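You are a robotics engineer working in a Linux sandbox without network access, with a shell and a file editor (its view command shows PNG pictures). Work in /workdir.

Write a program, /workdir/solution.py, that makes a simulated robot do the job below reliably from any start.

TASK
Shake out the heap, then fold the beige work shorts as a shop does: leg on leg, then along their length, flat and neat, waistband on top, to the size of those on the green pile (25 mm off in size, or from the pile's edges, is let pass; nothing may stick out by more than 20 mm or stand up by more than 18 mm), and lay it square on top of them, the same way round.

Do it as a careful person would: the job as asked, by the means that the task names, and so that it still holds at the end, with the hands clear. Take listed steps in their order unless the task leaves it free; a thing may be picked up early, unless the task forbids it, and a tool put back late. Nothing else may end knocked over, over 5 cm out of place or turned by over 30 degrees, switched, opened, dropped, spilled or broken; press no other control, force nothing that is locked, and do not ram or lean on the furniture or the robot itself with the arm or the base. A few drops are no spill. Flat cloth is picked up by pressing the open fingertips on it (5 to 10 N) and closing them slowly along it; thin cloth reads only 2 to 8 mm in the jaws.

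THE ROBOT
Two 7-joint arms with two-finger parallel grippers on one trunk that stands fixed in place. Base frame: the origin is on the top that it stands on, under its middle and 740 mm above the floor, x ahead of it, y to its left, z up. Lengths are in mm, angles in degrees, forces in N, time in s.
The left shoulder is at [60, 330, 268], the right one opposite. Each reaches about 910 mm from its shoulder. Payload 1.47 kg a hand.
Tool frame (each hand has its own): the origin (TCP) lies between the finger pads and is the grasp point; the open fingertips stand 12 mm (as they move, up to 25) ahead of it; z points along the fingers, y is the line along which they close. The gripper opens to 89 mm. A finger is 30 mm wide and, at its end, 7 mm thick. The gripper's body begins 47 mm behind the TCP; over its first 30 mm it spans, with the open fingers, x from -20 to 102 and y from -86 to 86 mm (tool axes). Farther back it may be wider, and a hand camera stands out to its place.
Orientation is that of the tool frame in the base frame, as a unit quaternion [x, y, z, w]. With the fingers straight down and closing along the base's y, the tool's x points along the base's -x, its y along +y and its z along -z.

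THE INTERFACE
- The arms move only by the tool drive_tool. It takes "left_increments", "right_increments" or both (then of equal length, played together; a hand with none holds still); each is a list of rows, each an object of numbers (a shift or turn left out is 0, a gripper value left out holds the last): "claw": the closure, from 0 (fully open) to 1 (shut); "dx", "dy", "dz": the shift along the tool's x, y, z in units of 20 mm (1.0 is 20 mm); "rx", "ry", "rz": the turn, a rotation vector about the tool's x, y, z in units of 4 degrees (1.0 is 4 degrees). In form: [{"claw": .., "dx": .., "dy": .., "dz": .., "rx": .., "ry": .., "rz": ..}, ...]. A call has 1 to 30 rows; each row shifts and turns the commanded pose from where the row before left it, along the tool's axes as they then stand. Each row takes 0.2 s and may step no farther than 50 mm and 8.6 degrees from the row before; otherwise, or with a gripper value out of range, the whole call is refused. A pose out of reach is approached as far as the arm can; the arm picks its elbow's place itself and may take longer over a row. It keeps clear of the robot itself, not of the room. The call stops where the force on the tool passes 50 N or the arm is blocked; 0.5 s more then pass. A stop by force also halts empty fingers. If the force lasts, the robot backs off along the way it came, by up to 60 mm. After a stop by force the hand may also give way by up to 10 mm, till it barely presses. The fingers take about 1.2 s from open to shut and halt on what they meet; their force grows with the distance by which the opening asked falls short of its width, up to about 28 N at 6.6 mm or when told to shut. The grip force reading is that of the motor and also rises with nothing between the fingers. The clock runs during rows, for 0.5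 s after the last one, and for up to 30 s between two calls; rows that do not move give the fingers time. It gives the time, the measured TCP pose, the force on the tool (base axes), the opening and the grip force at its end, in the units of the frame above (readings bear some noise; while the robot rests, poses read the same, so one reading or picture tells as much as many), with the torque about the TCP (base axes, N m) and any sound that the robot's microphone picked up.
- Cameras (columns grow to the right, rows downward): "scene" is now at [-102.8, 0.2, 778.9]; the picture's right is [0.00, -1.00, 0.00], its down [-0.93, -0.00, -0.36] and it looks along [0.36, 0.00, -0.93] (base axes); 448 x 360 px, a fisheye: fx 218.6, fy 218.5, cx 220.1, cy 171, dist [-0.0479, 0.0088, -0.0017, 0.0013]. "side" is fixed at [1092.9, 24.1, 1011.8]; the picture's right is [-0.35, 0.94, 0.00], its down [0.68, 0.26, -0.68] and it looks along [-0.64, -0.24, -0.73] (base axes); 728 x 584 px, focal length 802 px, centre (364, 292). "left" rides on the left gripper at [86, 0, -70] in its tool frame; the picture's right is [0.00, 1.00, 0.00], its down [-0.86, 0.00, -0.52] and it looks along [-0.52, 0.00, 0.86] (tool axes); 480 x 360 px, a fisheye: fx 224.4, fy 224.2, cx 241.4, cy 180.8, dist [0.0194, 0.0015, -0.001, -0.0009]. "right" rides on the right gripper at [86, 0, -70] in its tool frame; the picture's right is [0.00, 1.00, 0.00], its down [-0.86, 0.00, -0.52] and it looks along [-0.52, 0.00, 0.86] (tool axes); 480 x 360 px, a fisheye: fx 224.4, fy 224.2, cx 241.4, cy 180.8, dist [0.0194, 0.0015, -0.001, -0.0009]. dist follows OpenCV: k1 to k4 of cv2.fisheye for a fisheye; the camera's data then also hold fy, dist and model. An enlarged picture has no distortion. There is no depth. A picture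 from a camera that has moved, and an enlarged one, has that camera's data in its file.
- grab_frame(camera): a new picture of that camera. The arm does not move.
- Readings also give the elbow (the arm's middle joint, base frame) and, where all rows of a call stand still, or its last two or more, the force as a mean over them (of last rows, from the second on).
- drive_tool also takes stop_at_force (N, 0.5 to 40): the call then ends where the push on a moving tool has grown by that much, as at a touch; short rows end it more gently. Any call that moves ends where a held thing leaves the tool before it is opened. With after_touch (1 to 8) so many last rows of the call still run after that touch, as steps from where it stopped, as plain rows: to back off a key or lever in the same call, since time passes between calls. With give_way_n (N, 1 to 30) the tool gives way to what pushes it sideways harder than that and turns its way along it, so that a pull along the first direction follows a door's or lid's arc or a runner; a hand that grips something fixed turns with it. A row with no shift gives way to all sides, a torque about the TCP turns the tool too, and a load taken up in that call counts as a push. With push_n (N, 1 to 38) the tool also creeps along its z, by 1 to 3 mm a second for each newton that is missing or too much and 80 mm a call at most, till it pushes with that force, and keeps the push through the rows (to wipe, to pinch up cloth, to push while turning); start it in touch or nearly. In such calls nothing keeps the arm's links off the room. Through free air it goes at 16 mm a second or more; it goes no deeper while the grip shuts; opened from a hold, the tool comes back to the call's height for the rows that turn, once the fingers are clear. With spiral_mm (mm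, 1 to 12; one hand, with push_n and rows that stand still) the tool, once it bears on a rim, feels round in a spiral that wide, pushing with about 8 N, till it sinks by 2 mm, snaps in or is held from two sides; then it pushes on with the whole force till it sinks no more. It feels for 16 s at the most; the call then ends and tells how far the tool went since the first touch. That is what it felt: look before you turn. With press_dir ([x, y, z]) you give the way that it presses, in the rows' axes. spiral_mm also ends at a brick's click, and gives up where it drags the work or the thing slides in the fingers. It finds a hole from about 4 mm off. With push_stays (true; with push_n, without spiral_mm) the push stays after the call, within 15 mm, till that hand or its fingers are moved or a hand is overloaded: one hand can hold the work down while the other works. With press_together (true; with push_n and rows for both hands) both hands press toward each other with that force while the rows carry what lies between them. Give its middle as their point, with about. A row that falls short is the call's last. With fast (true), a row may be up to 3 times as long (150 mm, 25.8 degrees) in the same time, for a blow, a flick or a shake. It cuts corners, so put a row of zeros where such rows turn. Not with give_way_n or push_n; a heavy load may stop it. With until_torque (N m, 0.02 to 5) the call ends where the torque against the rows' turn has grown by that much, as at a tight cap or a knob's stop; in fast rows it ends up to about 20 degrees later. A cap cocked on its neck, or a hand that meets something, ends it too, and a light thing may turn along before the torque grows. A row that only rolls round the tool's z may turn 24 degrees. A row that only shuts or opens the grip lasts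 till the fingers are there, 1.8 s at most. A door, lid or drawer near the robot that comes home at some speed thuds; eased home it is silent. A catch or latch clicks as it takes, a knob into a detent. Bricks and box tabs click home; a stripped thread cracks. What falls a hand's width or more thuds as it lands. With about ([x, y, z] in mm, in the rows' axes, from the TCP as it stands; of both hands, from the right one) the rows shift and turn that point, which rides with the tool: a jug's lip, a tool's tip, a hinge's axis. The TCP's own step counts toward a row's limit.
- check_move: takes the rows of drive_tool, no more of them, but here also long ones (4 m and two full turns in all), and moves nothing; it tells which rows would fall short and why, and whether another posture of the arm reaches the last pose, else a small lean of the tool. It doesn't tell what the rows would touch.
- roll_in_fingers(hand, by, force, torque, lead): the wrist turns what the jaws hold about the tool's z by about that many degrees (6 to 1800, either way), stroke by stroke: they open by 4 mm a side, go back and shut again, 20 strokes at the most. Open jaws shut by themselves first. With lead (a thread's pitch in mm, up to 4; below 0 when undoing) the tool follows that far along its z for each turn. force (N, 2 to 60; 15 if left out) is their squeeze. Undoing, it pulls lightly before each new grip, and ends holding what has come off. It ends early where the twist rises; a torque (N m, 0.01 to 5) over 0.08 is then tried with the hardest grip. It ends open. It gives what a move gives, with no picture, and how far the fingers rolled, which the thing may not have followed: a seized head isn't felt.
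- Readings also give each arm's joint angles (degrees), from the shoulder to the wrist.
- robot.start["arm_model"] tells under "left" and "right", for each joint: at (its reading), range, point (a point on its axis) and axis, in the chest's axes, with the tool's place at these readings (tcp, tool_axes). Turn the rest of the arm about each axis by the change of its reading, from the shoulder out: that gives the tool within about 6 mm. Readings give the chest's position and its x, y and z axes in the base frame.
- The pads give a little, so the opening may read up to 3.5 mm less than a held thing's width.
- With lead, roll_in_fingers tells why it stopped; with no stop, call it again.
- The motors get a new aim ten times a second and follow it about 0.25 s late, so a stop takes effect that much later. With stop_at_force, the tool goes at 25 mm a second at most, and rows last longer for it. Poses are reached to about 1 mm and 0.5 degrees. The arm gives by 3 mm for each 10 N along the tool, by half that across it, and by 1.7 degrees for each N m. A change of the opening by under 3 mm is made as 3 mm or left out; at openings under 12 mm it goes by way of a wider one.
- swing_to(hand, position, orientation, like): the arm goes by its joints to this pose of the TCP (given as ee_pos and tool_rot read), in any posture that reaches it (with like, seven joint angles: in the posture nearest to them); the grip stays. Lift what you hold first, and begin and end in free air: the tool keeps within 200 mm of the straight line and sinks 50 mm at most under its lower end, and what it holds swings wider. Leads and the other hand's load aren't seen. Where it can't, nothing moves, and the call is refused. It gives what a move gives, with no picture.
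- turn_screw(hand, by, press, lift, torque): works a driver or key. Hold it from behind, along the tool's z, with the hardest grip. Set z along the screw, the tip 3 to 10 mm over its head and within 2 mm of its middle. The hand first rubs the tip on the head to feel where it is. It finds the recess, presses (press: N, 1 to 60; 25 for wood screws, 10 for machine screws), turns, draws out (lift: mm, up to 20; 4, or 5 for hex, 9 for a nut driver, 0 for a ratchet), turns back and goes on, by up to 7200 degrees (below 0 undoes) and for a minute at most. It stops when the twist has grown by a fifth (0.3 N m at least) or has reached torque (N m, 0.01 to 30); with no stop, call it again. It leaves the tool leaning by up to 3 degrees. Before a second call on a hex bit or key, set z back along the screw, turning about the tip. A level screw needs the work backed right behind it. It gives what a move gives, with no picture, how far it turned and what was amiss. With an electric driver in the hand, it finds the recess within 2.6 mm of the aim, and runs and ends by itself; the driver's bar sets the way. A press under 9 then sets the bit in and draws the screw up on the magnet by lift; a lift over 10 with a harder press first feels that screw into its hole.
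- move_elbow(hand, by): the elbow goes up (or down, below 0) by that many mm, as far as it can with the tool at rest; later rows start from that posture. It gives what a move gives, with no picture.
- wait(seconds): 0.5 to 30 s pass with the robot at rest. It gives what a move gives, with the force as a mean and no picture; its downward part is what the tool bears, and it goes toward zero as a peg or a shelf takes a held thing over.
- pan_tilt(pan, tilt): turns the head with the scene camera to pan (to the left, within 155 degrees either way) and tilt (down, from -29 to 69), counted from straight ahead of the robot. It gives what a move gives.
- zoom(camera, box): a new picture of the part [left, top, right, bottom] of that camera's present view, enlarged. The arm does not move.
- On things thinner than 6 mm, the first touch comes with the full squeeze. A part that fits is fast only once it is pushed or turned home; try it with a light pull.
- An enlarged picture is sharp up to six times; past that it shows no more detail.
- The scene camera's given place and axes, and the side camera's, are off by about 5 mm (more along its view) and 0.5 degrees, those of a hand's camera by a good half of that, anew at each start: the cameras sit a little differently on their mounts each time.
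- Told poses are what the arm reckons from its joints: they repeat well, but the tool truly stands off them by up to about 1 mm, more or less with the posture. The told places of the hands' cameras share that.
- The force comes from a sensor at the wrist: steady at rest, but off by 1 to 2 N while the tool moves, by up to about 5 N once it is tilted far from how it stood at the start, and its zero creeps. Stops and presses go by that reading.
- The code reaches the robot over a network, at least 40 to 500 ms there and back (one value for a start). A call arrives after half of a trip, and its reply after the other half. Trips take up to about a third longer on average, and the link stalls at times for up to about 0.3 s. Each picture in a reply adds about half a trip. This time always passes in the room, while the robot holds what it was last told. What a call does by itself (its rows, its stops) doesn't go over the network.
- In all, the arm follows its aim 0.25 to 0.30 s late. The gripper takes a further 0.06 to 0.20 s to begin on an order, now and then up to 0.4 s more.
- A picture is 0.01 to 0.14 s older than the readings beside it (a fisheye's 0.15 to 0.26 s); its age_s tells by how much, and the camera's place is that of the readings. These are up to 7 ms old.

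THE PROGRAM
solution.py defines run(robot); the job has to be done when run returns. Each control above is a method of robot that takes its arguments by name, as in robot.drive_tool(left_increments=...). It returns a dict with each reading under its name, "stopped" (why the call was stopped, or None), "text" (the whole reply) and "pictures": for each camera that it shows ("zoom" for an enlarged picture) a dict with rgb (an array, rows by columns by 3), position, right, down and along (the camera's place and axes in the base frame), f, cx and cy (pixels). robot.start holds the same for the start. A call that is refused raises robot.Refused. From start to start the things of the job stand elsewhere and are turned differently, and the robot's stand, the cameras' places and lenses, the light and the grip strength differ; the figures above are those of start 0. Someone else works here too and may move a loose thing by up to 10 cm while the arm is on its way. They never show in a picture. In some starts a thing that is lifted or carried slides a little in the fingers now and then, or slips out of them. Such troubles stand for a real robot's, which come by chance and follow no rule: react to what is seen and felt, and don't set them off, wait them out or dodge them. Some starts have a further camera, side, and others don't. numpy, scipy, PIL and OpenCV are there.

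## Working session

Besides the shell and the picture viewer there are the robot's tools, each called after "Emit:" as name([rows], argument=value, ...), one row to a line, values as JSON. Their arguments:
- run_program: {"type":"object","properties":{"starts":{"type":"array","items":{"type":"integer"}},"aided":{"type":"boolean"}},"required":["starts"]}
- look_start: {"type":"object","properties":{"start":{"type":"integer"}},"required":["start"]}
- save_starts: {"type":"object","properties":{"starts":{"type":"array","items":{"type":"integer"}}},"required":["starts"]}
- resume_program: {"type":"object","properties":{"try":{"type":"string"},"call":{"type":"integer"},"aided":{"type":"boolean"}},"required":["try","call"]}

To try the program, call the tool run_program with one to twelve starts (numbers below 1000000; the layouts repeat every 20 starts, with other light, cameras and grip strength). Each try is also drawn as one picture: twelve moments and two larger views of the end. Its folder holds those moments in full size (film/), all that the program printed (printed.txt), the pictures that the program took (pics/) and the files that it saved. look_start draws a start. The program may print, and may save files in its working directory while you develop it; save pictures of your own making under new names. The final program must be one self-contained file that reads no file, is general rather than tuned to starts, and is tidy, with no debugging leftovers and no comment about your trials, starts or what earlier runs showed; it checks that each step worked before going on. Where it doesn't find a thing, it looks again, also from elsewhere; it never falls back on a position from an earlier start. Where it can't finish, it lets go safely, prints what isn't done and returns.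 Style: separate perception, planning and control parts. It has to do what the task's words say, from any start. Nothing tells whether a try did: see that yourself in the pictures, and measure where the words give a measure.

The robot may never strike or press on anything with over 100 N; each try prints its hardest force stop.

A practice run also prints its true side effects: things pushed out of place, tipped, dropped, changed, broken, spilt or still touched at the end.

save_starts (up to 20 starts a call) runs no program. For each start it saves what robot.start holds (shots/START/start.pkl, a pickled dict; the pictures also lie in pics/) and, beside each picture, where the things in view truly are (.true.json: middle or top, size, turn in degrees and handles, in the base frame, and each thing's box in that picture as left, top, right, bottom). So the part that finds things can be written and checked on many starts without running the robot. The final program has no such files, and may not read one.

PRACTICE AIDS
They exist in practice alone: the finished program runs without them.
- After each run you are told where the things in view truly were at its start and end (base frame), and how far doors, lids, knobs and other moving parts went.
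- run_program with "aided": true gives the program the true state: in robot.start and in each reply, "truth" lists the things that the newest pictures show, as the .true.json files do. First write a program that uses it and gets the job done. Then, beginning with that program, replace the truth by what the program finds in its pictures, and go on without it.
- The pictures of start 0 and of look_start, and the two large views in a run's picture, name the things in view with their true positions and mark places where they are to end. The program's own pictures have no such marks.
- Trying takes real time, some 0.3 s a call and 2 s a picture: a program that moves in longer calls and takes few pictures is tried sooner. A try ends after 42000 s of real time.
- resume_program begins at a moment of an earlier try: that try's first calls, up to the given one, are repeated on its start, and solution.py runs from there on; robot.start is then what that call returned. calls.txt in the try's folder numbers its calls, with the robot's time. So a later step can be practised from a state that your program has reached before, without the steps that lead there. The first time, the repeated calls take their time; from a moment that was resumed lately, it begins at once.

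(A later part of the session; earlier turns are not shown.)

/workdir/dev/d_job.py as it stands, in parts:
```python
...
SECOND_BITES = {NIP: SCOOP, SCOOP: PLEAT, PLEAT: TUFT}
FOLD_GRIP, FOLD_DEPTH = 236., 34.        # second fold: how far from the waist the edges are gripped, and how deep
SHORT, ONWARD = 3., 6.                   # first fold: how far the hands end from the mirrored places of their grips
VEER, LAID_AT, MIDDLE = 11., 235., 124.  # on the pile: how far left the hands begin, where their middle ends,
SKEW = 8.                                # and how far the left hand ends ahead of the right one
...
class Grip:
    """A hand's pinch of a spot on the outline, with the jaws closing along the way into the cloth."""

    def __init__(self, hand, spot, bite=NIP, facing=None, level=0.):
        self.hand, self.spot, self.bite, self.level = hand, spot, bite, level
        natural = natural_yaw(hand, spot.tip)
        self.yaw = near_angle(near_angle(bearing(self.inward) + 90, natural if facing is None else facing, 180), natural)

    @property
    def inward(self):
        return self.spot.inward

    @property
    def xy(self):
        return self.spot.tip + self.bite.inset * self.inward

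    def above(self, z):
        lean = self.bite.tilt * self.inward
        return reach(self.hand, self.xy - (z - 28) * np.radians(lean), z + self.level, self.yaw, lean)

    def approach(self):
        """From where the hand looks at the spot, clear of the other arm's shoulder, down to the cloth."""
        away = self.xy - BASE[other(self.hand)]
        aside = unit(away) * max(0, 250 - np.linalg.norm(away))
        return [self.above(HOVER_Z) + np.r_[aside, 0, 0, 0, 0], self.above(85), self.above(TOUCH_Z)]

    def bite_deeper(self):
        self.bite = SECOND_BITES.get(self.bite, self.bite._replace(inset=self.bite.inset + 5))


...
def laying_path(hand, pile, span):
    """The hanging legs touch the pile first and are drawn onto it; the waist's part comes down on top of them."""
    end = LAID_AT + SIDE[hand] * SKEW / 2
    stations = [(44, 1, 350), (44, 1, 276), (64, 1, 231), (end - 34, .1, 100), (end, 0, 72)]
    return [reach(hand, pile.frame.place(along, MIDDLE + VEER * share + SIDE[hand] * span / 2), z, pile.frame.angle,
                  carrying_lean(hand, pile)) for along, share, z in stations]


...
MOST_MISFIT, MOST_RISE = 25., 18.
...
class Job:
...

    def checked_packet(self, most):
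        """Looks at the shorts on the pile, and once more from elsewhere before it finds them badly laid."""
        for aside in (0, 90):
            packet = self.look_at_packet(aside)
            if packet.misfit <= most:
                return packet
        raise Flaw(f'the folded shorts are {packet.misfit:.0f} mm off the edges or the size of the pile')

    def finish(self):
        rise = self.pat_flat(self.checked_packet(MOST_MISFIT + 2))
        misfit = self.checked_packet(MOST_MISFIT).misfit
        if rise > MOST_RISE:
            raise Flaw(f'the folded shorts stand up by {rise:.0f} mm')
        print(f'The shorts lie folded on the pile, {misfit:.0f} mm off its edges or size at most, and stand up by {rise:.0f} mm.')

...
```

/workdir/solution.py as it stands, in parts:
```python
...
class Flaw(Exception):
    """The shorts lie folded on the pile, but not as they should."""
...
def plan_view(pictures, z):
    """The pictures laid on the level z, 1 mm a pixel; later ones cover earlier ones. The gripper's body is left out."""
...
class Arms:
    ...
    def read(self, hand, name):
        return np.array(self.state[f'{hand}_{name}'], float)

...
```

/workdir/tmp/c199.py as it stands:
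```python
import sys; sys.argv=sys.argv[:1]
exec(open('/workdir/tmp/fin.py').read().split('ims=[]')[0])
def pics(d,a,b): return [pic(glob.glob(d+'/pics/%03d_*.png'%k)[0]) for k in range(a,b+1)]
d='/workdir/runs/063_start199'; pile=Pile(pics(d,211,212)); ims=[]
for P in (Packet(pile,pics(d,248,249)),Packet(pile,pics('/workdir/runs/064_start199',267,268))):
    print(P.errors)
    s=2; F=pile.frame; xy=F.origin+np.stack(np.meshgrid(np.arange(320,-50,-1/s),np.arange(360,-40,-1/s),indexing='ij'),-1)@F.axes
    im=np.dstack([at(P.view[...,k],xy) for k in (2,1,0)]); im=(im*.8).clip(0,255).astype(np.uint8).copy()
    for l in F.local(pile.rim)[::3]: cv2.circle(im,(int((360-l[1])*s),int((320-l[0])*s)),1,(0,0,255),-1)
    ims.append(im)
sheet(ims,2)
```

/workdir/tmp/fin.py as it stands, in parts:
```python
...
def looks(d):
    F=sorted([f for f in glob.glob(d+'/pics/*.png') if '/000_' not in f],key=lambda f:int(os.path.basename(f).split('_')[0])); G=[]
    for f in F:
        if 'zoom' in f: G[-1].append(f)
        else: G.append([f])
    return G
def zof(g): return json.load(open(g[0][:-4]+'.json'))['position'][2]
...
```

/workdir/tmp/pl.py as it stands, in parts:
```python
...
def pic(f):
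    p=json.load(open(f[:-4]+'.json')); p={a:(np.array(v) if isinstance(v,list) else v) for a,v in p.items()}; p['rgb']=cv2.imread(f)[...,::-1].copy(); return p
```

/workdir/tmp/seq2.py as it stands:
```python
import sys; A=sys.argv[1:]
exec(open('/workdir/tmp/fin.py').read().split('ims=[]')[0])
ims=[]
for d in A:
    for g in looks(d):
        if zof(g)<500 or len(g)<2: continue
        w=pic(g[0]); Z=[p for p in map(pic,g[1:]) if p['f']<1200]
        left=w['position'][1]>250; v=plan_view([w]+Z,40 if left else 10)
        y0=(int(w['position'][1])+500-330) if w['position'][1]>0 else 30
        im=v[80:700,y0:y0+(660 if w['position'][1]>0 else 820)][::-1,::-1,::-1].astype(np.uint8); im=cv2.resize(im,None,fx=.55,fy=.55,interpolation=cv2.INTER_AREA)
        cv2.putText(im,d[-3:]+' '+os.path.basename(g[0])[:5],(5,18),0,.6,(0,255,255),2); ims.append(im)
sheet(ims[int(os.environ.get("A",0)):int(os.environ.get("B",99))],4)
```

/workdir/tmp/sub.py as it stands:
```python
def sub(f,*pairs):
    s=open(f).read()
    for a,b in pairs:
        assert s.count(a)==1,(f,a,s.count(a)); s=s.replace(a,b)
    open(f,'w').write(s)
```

View /workdir/tmp/m.png

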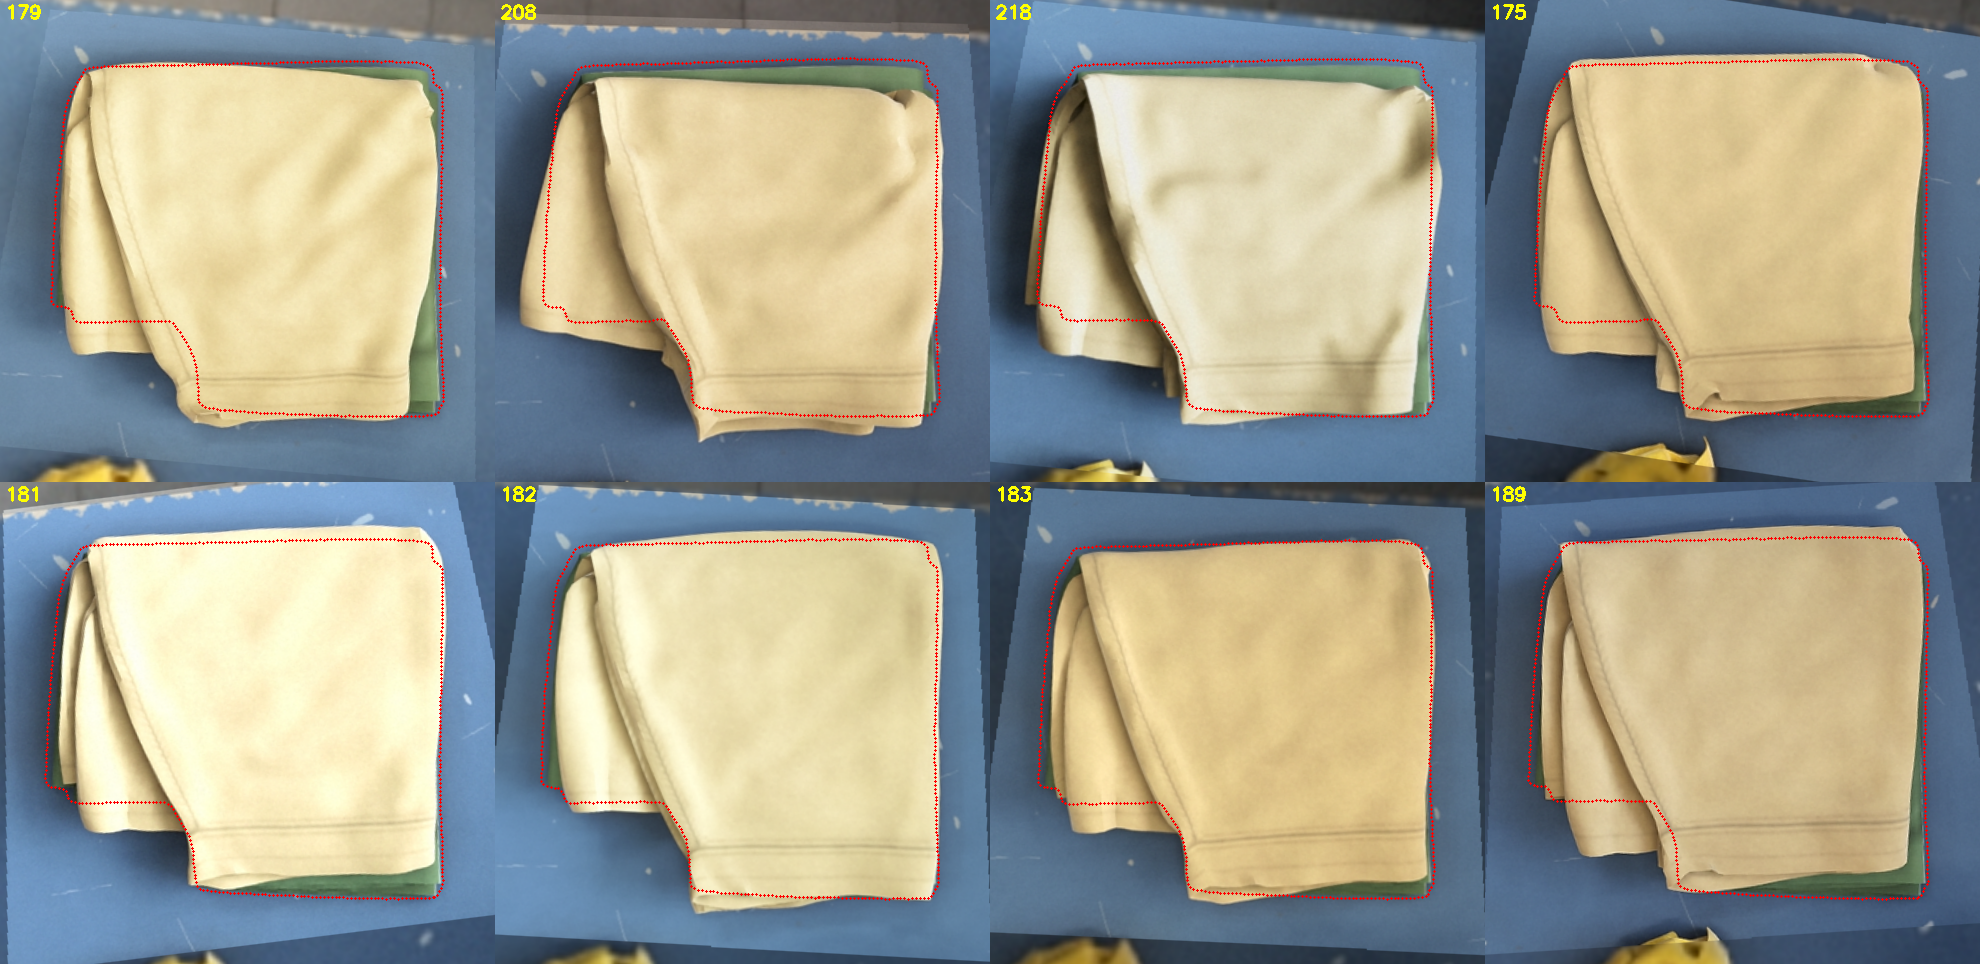

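```bash
cd /workdir; grep -n "class Packet" -A48 solution.py; grep -n "class Pile" -A32 solution.py; grep -n "def extent" -A8 solution.py
```

```text
560:class Packet(Scene):
561-    """The folded shorts on the pile."""
562-
563-    def __init__(self, pile, pictures):
564-        super().__init__(pictures, PILE_TOP + 15)
565-        self.frame, self.extent = pile.frame, pile.frame.extent(self.rim)
566-        errors = self.extent - pile.extent
567-        strayed = pile.beyond(GRID[largest(self.colours['green'])]).max(initial=0)
568-        self.misfit = max(*np.abs(errors), *np.abs(errors[2:] - errors[:2]), strayed)
569-
570-    def top_edge(self, along):
571-        """How far to the left the top layer reaches, so far from the pile's near end."""
572-        near, right, far, _ = self.extent
573-        return right + np.interp(along, (near, far - 50), (WAIST / 2 - 15, HIPS / 2))
574-
575-
576-def grain(picture, xy, z):
577-    """The fine pattern of light and dark that the picture shows at these places, if they are at the level z."""
578-    uv = project(picture, xy, z).astype(np.float32)
579-    light = np.log(cv2.remap(picture['rgb'], uv[..., 0], uv[..., 1], cv2.INTER_LINEAR).mean(-1, dtype=np.float32) + 8)
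580-    fine = blur(light, .8) - blur(light, 4)
581-    return fine / np.sqrt(blur(fine ** 2, 3) + 1e-7)
582-
583-
584-def surface(pictures, places, levels, within):
585-    """The level at which three pictures show the same grain, and where that is sure: in large patches without steps."""
586-    likeness, least = [], []
587-    for z in levels:
588-        a, b, c = (grain(picture, places, z) for picture in pictures)
589-        pairs = [blur(product, 6) for product in (a * b, b * c, c * a)]
590-        likeness.append(np.mean(pairs, 0))
591-        least.append(np.min(pairs, 0))
592-    best = np.argmax(likeness, 0)
593-    matched = np.take_along_axis(np.array(least), best[None], 0)[0] > .3
594-    patches, _ = ndi.label(within & matched & (ndi.morphological_gradient(levels[best], 3) <= 4))
595-    return levels[best], (patches > 0) & (np.bincount(patches.ravel())[patches] > 1500)
596-
597-
598-class Relief:
599-    """How far the packet's top stands above its flat parts."""
600-
601-    def __init__(self, packet, pictures):
602-        near, right, far, left = packet.extent
603-        local = np.stack(np.meshgrid(np.arange(near, far), np.arange(right, left), indexing='ij'), -1)
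604-        self.places = packet.frame.origin + local @ packet.frame.axes
605-        inside = at(ndi.distance_transform_edt(packet.cloth), self.places) > 6
606-        on_top = inside & (local[..., 1] < packet.top_edge(local[..., 0]))
607-        heights, known = surface(pictures, self.places, PILE_TOP + np.arange(64), on_top)
608-        flat = np.percentile(heights[known], 35) if known.any() else 0
544:class Pile:
545-    def __init__(self, pictures):
546-        self.view = plan_view(pictures, PILE_TOP)
547-        green = largest(sort_colours(self.view)['green'])
548-        if green.sum() < 30000:
549-            raise Setback('the green pile is not in sight')
550-        self.points, self.rim = GRID[green], outline(green)
551-        self.frame = square_to_right_edge(self.rim)
552-        self.extent = self.frame.extent(self.rim)
553-
554-    def beyond(self, xy):
555-        """How far these places are outside the pile's bounds."""
556-        local = self.frame.local(xy)
557-        return np.maximum(self.extent[:2] - local, local - self.extent[2:]).max(-1)
558-
559-
560-class Packet(Scene):
561-    """The folded shorts on the pile."""
562-
563-    def __init__(self, pile, pictures):
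564-        super().__init__(pictures, PILE_TOP + 15)
565-        self.frame, self.extent = pile.frame, pile.frame.extent(self.rim)
566-        errors = self.extent - pile.extent
567-        strayed = pile.beyond(GRID[largest(self.colours['green'])]).max(initial=0)
568-        self.misfit = max(*np.abs(errors), *np.abs(errors[2:] - errors[:2]), strayed)
569-
570-    def top_edge(self, along):
571-        """How far to the left the top layer reaches, so far from the pile's near end."""
572-        near, right, far, _ = self.extent
573-        return right + np.interp(along, (near, far - 50), (WAIST / 2 - 15, HIPS / 2))
574-
575-
576-def grain(picture, xy, z):
520:    def extent(self, rim):
521-        """The outline's near, right, far and left bounds."""
522-        return np.percentile(self.local(rim), [1, 99], axis=0).ravel()
523-
524-    def edge_spot(self, rim, along, side):
525-        """The place on the outline's left (1) or right (-1) edge, so far from the waist."""
526-        before, here, after = self.sides(rim, (along - 15, along, along + 15))[int(side > 0)]
527-        edge = unit(self.place(along + 15, after) - self.place(along - 15, before))
528-        return Spot(self.place(along, here), -side * left_of(edge))
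```

```bash
cd /workdir; grep -n "errors" dev/b_see.py dev/strip.py; grep -n "MOST_" dev/d_job.py; cat tmp/sub.py; cat dev/strip.py
```

```text
dev/b_see.py:323:        errors = self.extent - pile.extent
dev/b_see.py:325:        self.misfit = max(*np.abs(errors), *np.abs(errors[2:] - errors[:2]), strayed)
dev/b_see.py:326:        self.errors = np.r_[errors, strayed]  # debug
212:MOST_MISFIT, MOST_RISE = 25., 18.
627:        rise = self.pat_flat(self.checked_packet(MOST_MISFIT + 2))
628:        misfit = self.checked_packet(MOST_MISFIT).misfit
629:        if rise > MOST_RISE:
def sub(f,*pairs):
    s=open(f).read()
    for a,b in pairs:
        assert s.count(a)==1,(f,a,s.count(a)); s=s.replace(a,b)
    open(f,'w').write(s)
import re,sys,ast
src=''.join(open('/workdir/dev/'+f).read() for f in ('a_head.py','b_see.py','c_arms.py','d_job.py'))
out=[l for l in src.splitlines() if not re.match(r'\s*(log|note|peek|trouble)\(',l) and not l.endswith('# debug')]
text='\n'.join(out)+'\n'; ast.parse(text)
open(sys.argv[1] if len(sys.argv)>1 else '/workdir/solution.py','w').write(text); print(len(out),'lines; longest',max(map(len,out)))
```

```bash
cd /workdir; cat > tmp/e.py <<'E'
exec(open('tmp/sub.py').read())
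sub('dev/b_see.py',("np.abs(errors[2:] - errors[:2]), strayed)\n","np.abs(errors[2:] - errors[:2]), strayed)\n        self.overhang = max(0, *-errors[:2], *errors[2:])\n"),
("    def top_edge(self, along):","""    @property
    def fit(self):
        return f'{self.misfit:.0f} mm off the edges or the size of the pile at most, and stick out by {self.overhang:.0f} mm'

    def top_edge(self, along):"""))
sub('dev/d_job.py',("MOST_MISFIT, MOST_RISE = 25., 18.","MOST_MISFIT, MOST_OVERHANG, MOST_RISE = 25., 20., 18."),
("def checked_packet(self, most):","def checked_packet(self, leeway=0.):"),
("if packet.misfit <= most:","if packet.misfit <= MOST_MISFIT + leeway and packet.overhang <= MOST_OVERHANG + leeway:"),
("raise Flaw(f'the folded shorts are {packet.misfit:.0f} mm off the edges or the size of the pile')","raise Flaw(f'the folded shorts are {packet.fit}')"),
("self.checked_packet(MOST_MISFIT + 2)","self.checked_packet(leeway=4)"),
("misfit = self.checked_packet(MOST_MISFIT).misfit","packet = self.checked_packet()"),
("print(f'The shorts lie folded on the pile, {misfit:.0f} mm off its edges or size at most, and stand up by {rise:.0f} mm.')",
 "print(f'Done: the folded shorts stand up by {rise:.0f} mm, are {packet.fit}.')"),
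("= 236., 34.","= 231., 34."),("= 11., 235., 124.","= 11., 230., 124."),("(44, 1, 350), (44, 1, 276), (64, 1, 231)","(40, 1, 350), (40, 1, 276), (60, 1, 231)"))
E
python3 tmp/e.py && python3 dev/strip.py && python3 tmp/undef.py solution.py; diff solution.py bak/solution063.py; python3 tmp/fin.py runs/063_start192; python3 - <<'E'
import sys; sys.argv=['x']
exec(open('/workdir/tmp/c199.py').read()); print(P.fit)
E
```

```text
1488 lines; longest 130
unused globals ['run']
unused members []
unknown members ['THICKNESS']
569,573d568
<         self.overhang = max(0, *-errors[:2], *errors[2:])
< 
<     @property
<     def fit(self):
<         return f'{self.misfit:.0f} mm off the edges or the size of the pile at most, and stick out by {self.overhang:.0f} mm'
847c842
< FOLD_GRIP, FOLD_DEPTH = 231., 34.        # second fold: how far from the waist the edges are gripped, and how deep
---
> FOLD_GRIP, FOLD_DEPTH = 236., 34.        # second fold: how far from the waist the edges are gripped, and how deep
849c844
< VEER, LAID_AT, MIDDLE = 11., 230., 124.  # on the pile: how far left the hands begin, where their middle ends,
---
> VEER, LAID_AT, MIDDLE = 11., 235., 124.  # on the pile: how far left the hands begin, where their middle ends,
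1025c1020
<     stations = [(40, 1, 350), (40, 1, 276), (60, 1, 231), (end - 34, .1, 100), (end, 0, 72)]
---
>     stations = [(44, 1, 350), (44, 1, 276), (64, 1, 231), (end - 34, .1, 100), (end, 0, 72)]
1047c1042
< MOST_MISFIT, MOST_OVERHANG, MOST_RISE = 25., 20., 18.
---
> MOST_MISFIT, MOST_RISE = 25., 18.
1428c1423
<     def checked_packet(self, leeway=0.):
---
>     def checked_packet(self, most):
1432c1427
<             if packet.misfit <= MOST_MISFIT + leeway and packet.overhang <= MOST_OVERHANG + leeway:
---
>             if packet.misfit <= most:
1434c1429
<         raise Flaw(f'the folded shorts are {packet.fit}')
---
>         raise Flaw(f'the folded shorts are {packet.misfit:.0f} mm off the edges or the size of the pile')
1437,1438c1432,1433
<         rise = self.pat_flat(self.checked_packet(leeway=4))
<         packet = self.checked_packet()
---
>         rise = self.pat_flat(self.checked_packet(MOST_MISFIT + 2))
>         misfit = self.checked_packet(MOST_MISFIT).misfit
1441c1436
<         print(f'Done: the folded shorts stand up by {rise:.0f} mm, are {packet.fit}.')
---
>         print(f'The shorts lie folded on the pile, {misfit:.0f} mm off its edges or size at most, and stand up by {rise:.0f} mm.')
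192 err [ 0.  6. 12. -5.] size [287. 293.] pile [275. 303.]
[17. 40. 24. 22.  0.]
[-1.  2.  9. 12.  0.]
12 mm off the edges or the size of the pile at most, and stick out by 12 mm
```

Emit:
run_program(starts=[240,241,242,243,245,246,247,251,253,255,256,259])

```text
start 240: the program ran to its end; ended at 1712 s after 953 calls; force stops 0; side effects: none; picture: runs/065_start240/film.png
truly, at the start (base frame, mm): beige work shorts middle [409.0, -185.0, 30.0], its own corners (two of the hem, then the upper outer ends) [[458.0, -198.0, 1.0], [464.0, -87.0, 1.0], [350.0, -54.0, 4.0], [312.0, -192.0, 3.0]], the middle of its top edge [394.0, -102.0, 1.0], 19% lying open
truly, at the end (base frame, mm): beige work shorts middle [431.0, -36.0, 7.0], its own corners (two of the hem, then the upper outer ends) [[677.0, -259.0, 8.0], [664.0, 132.0, 15.0], [207.0, 131.0, 10.0], [208.0, -164.0, 2.0]], the middle of its top edge [220.0, 21.0, 5.0], 80% lying open; folded green shorts middle [455.0, 492.0, 24.0], turned 93.0 degrees; duster middle [214.0, 551.0, 18.0], its own corners [[284.0, 463.0, 4.0], [230.0, 562.0, 1.0], [246.0, 602.0, 26.0], [134.0, 445.0, 2.0]], 29% lying open; folded green shorts middle [462.0, 492.0, 8.0], turned 90.0 degrees
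Not done: the shorts do not lie neatly folded on the pile; the left arm fell short.

start 241: the program ran to its end; ended at 1714 s after 963 calls; force stops 0; side effects: none; picture: runs/065_start241/film.png
truly, at the start (base frame, mm): beige work shorts middle [344.0, -260.0, 30.0], its own corners (two of the hem, then the upper outer ends) [[394.0, -266.0, 1.0], [384.0, -155.0, 1.0], [267.0, -138.0, 4.0], [249.0, -281.0, 3.0]], the middle of its top edge [317.0, -180.0, 1.0], 19% lying open
truly, at the end (base frame, mm): beige work shorts middle [431.0, -22.0, 2.0], its own corners (two of the hem, then the upper outer ends) [[607.0, -115.0, -121.0], [640.0, 38.0, -76.0], [214.0, 53.0, 9.0], [247.0, -55.0, 8.0]], the middle of its top edge [222.0, 131.0, 1.0], 53% lying open; folded green shorts middle [385.0, 451.0, 24.0], turned 85.0 degrees; folded green shorts middle [392.0, 445.0, 8.0], turned 82.0 degrees; duster middle [116.0, 554.0, 19.0], its own corners [[198.0, 500.0, 4.0], [130.0, 561.0, 1.0], [146.0, 603.0, 25.0], [34.0, 445.0, 2.0]], 28% lying open
Not done: the shorts do not lie neatly folded on the pile; the left arm fell short.

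start 242: the program ran to its end; ended at 365 s after 181 calls; force stops 0; side effects: none; picture: runs/065_start242/film.png
truly, at the start (base frame, mm): beige work shorts middle [338.0, -270.0, 30.0], its own corners (two of the hem, then the upper outer ends) [[388.0, -273.0, 1.0], [369.0, -163.0, 1.0], [251.0, -155.0, 4.0], [244.0, -299.0, 3.0]], the middle of its top edge [304.0, -193.0, 1.0], 19% lying open
truly, at the end (base frame, mm): beige work shorts middle [405.0, 411.0, 41.0], its own corners (two of the hem, then the upper outer ends) [[339.0, 562.0, 34.0], [315.0, 551.0, 49.0], [247.0, 451.0, 35.0], [267.0, 450.0, 49.0]], the middle of its top edge [275.0, 274.0, 39.0], 31% lying open; folded green shorts middle [390.0, 431.0, 24.0], turned 95.0 degrees; folded green shorts middle [397.0, 431.0, 8.0], turned 92.0 degrees; duster middle [116.0, 554.0, 19.0], its own corners [[198.0, 500.0, 4.0], [130.0, 561.0, 1.0], [146.0, 603.0, 25.0], [34.0, 445.0, 2.0]], 28% lying open
Done: the folded shorts stand up by 11 mm, are 8 mm off the edges or the size of the pile at most, and stick out by 8 mm.

start 243: the program ran to its end; ended at 438 s after 203 calls; force stops 0; side effects: none; picture: runs/065_start243/film.png
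truly, at the start (base frame, mm): beige work shorts middle [380.0, -256.0, 30.0], its own corners (two of the hem, then the upper outer ends) [[428.0, -271.0, 1.0], [439.0, -160.0, 1.0], [327.0, -122.0, 4.0], [282.0, -258.0, 3.0]], the middle of its top edge [369.0, -172.0, 1.0], 19% lying open
truly, at the end (base frame, mm): beige work shorts middle [393.0, 401.0, 42.0], its own corners (two of the hem, then the upper outer ends) [[326.0, 540.0, 33.0], [294.0, 542.0, 42.0], [260.0, 450.0, 35.0], [248.0, 441.0, 46.0]], the middle of its top edge [271.0, 274.0, 34.0], 31% lying open; folded green shorts middle [384.0, 418.0, 24.0], turned 95.0 degrees; folded green shorts middle [391.0, 418.0, 8.0], turned 92.0 degrees; duster middle [116.0, 554.0, 19.0], its own corners [[198.0, 500.0, 4.0], [130.0, 561.0, 1.0], [146.0, 602.0, 25.0], [34.0, 445.0, 2.0]], 28% lying open
Done: the folded shorts stand up by 10 mm, are 10 mm off the edges or the size of the pile at most, and stick out by 4 mm.

start 245: the program ran to its end; ended at 421 s after 197 calls; force stops 0; side effects: none; picture: runs/065_start245/film.png
truly, at the start (base frame, mm): beige work shorts middle [480.0, -251.0, 30.0], its own corners (two of the hem, then the upper outer ends) [[523.0, -277.0, 1.0], [560.0, -172.0, 1.0], [460.0, -109.0, 4.0], [385.0, -231.0, 3.0]], the middle of its top edge [489.0, -167.0, 1.0], 19% lying open
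truly, at the end (base frame, mm): beige work shorts middle [501.0, 440.0, 42.0], its own corners (two of the hem, then the upper outer ends) [[457.0, 593.0, 34.0], [425.0, 597.0, 42.0], [385.0, 507.0, 39.0], [353.0, 477.0, 45.0]], the middle of its top edge [369.0, 322.0, 33.0], 30% lying open; duster middle [216.0, 554.0, 19.0], its own corners [[298.0, 500.0, 4.0], [230.0, 561.0, 1.0], [246.0, 603.0, 25.0], [134.0, 445.0, 2.0]], 28% lying open; folded green shorts middle [486.0, 466.0, 24.0], turned 90.0 degrees; folded green shorts middle [494.0, 468.0, 8.0], turned 88.0 degrees
Done: the folded shorts stand up by 11 mm, are 11 mm off the edges or the size of the pile at most, and stick out by 6 mm.

start 246: the program ran to its end; ended at 472 s after 222 calls; force stops 0; side effects: none; picture: runs/065_start246/film.png
truly, at the start (base frame, mm): beige work shorts middle [464.0, -184.0, 30.0], its own corners (two of the hem, then the upper outer ends) [[506.0, -211.0, 1.0], [546.0, -107.0, 1.0], [448.0, -41.0, 4.0], [369.0, -161.0, 3.0]], the middle of its top edge [475.0, -100.0, 1.0], 19% lying open
truly, at the end (base frame, mm): beige work shorts middle [466.0, 405.0, 42.0], its own corners (two of the hem, then the upper outer ends) [[419.0, 553.0, 34.0], [372.0, 556.0, 41.0], [351.0, 461.0, 34.0], [313.0, 428.0, 41.0]], the middle of its top edge [350.0, 279.0, 33.0], 32% lying open; folded green shorts middle [455.0, 410.0, 24.0], turned 95.0 degrees; duster middle [216.0, 554.0, 19.0], its own corners [[298.0, 500.0, 4.0], [230.0, 561.0, 1.0], [246.0, 603.0, 25.0], [134.0, 445.0, 2.0]], 28% lying open; folded green shorts middle [462.0, 408.0, 8.0], turned 93.0 degrees
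Done: the folded shorts stand up by 12 mm, are 14 mm off the edges or the size of the pile at most, and stick out by 10 mm.

start 247: the program ran to its end; ended at 413 s after 179 calls; force stops 0; side effects: none; picture: runs/065_start247/film.png
truly, at the start (base frame, mm): beige work shorts middle [451.0, -267.0, 30.0], its own corners (two of the hem, then the upper outer ends) [[499.0, -255.0, 1.0], [451.0, -154.0, 1.0], [335.0, -181.0, 4.0], [369.0, -320.0, 3.0]], the middle of its top edge [397.0, -201.0, 1.0], 19% lying open
truly, at the end (base frame, mm): beige work shorts middle [484.0, 372.0, 42.0], its own corners (two of the hem, then the upper outer ends) [[429.0, 518.0, 34.0], [384.0, 531.0, 29.0], [386.0, 436.0, 38.0], [341.0, 397.0, 43.0]], the middle of its top edge [361.0, 251.0, 33.0], 32% lying open; duster middle [216.0, 554.0, 19.0], its own corners [[298.0, 500.0, 4.0], [230.0, 561.0, 1.0], [246.0, 603.0, 25.0], [134.0, 445.0, 2.0]], 28% lying open; folded green shorts middle [474.0, 388.0, 24.0], turned 93.0 degrees; folded green shorts middle [482.0, 389.0, 8.0], turned 90.0 degrees
Done: the folded shorts stand up by 11 mm, are 10 mm off the edges or the size of the pile at most, and stick out by 8 mm.

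start 251: the program ran to its end; ended at 392 s after 177 calls; force stops 0; side effects: none; picture: runs/065_start251/film.png
truly, at the start (base frame, mm): beige work shorts middle [375.0, -180.0, 30.0], its own corners (two of the hem, then the upper outer ends) [[420.0, -200.0, 1.0], [444.0, -91.0, 1.0], [337.0, -41.0, 4.0], [277.0, -172.0, 3.0]], the middle of its top edge [372.0, -96.0, 1.0], 19% lying open
truly, at the end (base frame, mm): beige work shorts middle [437.0, 403.0, 42.0], its own corners (two of the hem, then the upper outer ends) [[390.0, 560.0, 34.0], [328.0, 536.0, 41.0], [325.0, 449.0, 46.0], [290.0, 446.0, 39.0]], the middle of its top edge [316.0, 280.0, 33.0], 31% lying open; folded green shorts middle [421.0, 422.0, 24.0], turned 91.0 degrees; folded green shorts middle [429.0, 424.0, 8.0], turned 88.0 degrees; duster middle [166.0, 554.0, 19.0], its own corners [[248.0, 500.0, 4.0], [180.0, 561.0, 1.0], [196.0, 603.0, 25.0], [84.0, 445.0, 2.0]], 28% lying open
Done: the folded shorts stand up by 9 mm, are 13 mm off the edges or the size of the pile at most, and stick out by 11 mm.

start 253: the program ran to its end; ended at 453 s after 224 calls; force stops 0; side effects: none; picture: runs/065_start253/film.png
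truly, at the start (base frame, mm): beige work shorts middle [431.0, -259.0, 30.0], its own corners (two of the hem, then the upper outer ends) [[479.0, -247.0, 1.0], [430.0, -146.0, 1.0], [315.0, -173.0, 4.0], [349.0, -313.0, 3.0]], the middle of its top edge [377.0, -194.0, 1.0], 19% lying open
truly, at the end (base frame, mm): beige work shorts middle [506.0, 413.0, 42.0], its own corners (two of the hem, then the upper outer ends) [[423.0, 559.0, 34.0], [414.0, 571.0, 45.0], [386.0, 457.0, 34.0], [360.0, 447.0, 42.0]], the middle of its top edge [381.0, 274.0, 35.0], 31% lying open; duster middle [216.0, 554.0, 19.0], its own corners [[298.0, 500.0, 4.0], [230.0, 561.0, 1.0], [246.0, 602.0, 25.0], [134.0, 445.0, 2.0]], 28% lying open; folded green shorts middle [489.0, 439.0, 24.0], turned 96.0 degrees; folded green shorts middle [495.0, 437.0, 8.0], turned 93.0 degrees
Done: the folded shorts stand up by 15 mm, are 9 mm off the edges or the size of the pile at most, and stick out by 8 mm.

start 255: the program ran to its end; ended at 414 s after 202 calls; force stops 0; side effects: none; picture: runs/065_start255/film.png
truly, at the start (base frame, mm): beige work shorts middle [311.0, -196.0, 30.0], its own corners (two of the hem, then the upper outer ends) [[361.0, -200.0, 1.0], [346.0, -89.0, 1.0], [228.0, -79.0, 4.0], [217.0, -222.0, 3.0]], the middle of its top edge [280.0, -118.0, 1.0], 19% lying open
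truly, at the end (base frame, mm): beige work shorts middle [382.0, 486.0, 42.0], its own corners (two of the hem, then the upper outer ends) [[295.0, 628.0, 34.0], [270.0, 601.0, 45.0], [257.0, 537.0, 35.0], [231.0, 511.0, 41.0]], the middle of its top edge [285.0, 350.0, 34.0], 30% lying open; folded green shorts middle [372.0, 500.0, 24.0], turned 100.0 degrees; folded green shorts middle [378.0, 496.0, 8.0], turned 98.0 degrees; duster middle [116.0, 554.0, 19.0], its own corners [[198.0, 500.0, 4.0], [130.0, 561.0, 1.0], [146.0, 602.0, 25.0], [34.0, 445.0, 2.0]], 28% lying open
Done: the folded shorts stand up by 10 mm, are 11 mm off the edges or the size of the pile at most, and stick out by 3 mm.

start 256: the program ran to its end; ended at 1474 s after 897 calls; force stops 0; side effects: none; picture: runs/065_start256/film.png
truly, at the start (base frame, mm): beige work shorts middle [439.0, -186.0, 30.0], its own corners (two of the hem, then the upper outer ends) [[488.0, -194.0, 1.0], [482.0, -82.0, 1.0], [366.0, -62.0, 4.0], [343.0, -204.0, 3.0]], the middle of its top edge [415.0, -105.0, 1.0], 19% lying open
truly, at the end (base frame, mm): beige work shorts middle [451.0, 356.0, 44.0], its own corners (two of the hem, then the upper outer ends) [[426.0, 561.0, 34.0], [444.0, 243.0, 1.0], [345.0, 383.0, 34.0], [322.0, 458.0, 41.0]], the middle of its top edge [313.0, 297.0, 72.0], 37% lying open; folded green shorts middle [460.0, 449.0, 24.0], turned 89.0 degrees; duster middle [216.0, 554.0, 19.0], its own corners [[299.0, 497.0, 3.0], [230.0, 561.0, 1.0], [246.0, 603.0, 25.0], [134.0, 445.0, 2.0]], 29% lying open; folded green shorts middle [469.0, 448.0, 8.0], turned 86.0 degrees
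Not done: the shorts do not lie neatly folded on the pile; the folded shorts are 111 mm off the edges or the size of the pile at most, and stick out by 111 mm.

start 259: the program ran to its end; ended at 488 s after 200 calls; force stops 0; side effects: none; picture: runs/065_start259/film.png
truly, at the start (base frame, mm): beige work shorts middle [321.0, -200.0, 30.0], its own corners (two of the hem, then the upper outer ends) [[369.0, -187.0, 1.0], [320.0, -87.0, 1.0], [205.0, -114.0, 4.0], [239.0, -254.0, 3.0]], the middle of its top edge [267.0, -135.0, 1.0], 19% lying open
truly, at the end (base frame, mm): beige work shorts middle [393.0, 421.0, 42.0], its own corners (two of the hem, then the upper outer ends) [[335.0, 521.0, 43.0], [295.0, 562.0, 41.0], [249.0, 471.0, 35.0], [253.0, 454.0, 54.0]], the middle of its top edge [275.0, 301.0, 33.0], 31% lying open; folded green shorts middle [390.0, 433.0, 24.0], turned 97.0 degrees; folded green shorts middle [397.0, 431.0, 8.0], turned 95.0 degrees; duster middle [116.0, 554.0, 19.0], its own corners [[198.0, 500.0, 4.0], [130.0, 561.0, 1.0], [146.0, 603.0, 25.0], [34.0, 445.0, 2.0]], 28% lying open
Done: the folded shorts stand up by 10 mm, are 8 mm off the edges or the size of the pile at most, and stick out by 8 mm.
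```

```bash
cd /workdir; cp solution.py bak/solution065.py; tar czf bak/dev065.tgz dev; for s in 240 241 256; do (sed "s#sheet(ims\[#import shutil; sheet(ims[#" tmp/seq2.py > /dev/null); done; grep -n "def sheet" -A8 dev/v.py; nproc; cat > tmp/seq3.py <<'E'
import sys; A=sys.argv[1:]
exec(open('/workdir/tmp/fin.py').read().split('ims=[]')[0])
ims=[]; d=A[0]
for g in looks(d):
    if zof(g)<500 or len(g)<2: continue
    w=pic(g[0]); v=plan_view([w],10)
    im=v[80:700,30:1100][::-1,::-1,::-1].astype(np.uint8); im=cv2.resize(im,None,fx=.3,fy=.3,interpolation=cv2.INTER_AREA)
    cv2.putText(im,d[-3:]+' '+os.path.basename(g[0])[:6],(5,18),0,.6,(0,255,255),2); ims.append(im)
while len(ims)%6: ims.append(ims[0]*0)
cv2.imwrite('/workdir/tmp/s%s.png'%d[-3:],np.vstack([np.hstack(ims[i:i+6]) for i in range(0,len(ims),6)]))
E
for s in 240 241 256; do python3 tmp/seq3.py runs/065_start$s & done; wait
```

```text
6:def sheet(ims,cols,out='/workdir/tmp/m.png'):
7-    H=max(i.shape[0] for i in ims);W=max(i.shape[1] for i in ims); M=np.zeros(((len(ims)+cols-1)//cols*H,cols*W,3),np.uint8)
8-    for k,i in enumerate(ims): M[k//cols*H:k//cols*H+i.shape[0],k%cols*W:k%cols*W+i.shape[1]]=i
9-    cv2.imwrite(out,M)
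10-def scene_of(view):
11-    global plan_view
12-    plan_view=lambda *a: view
13-    return Scene([])
14-def show(f,box=(120,720,-480,330),scale=.55,extra=None):
2
```

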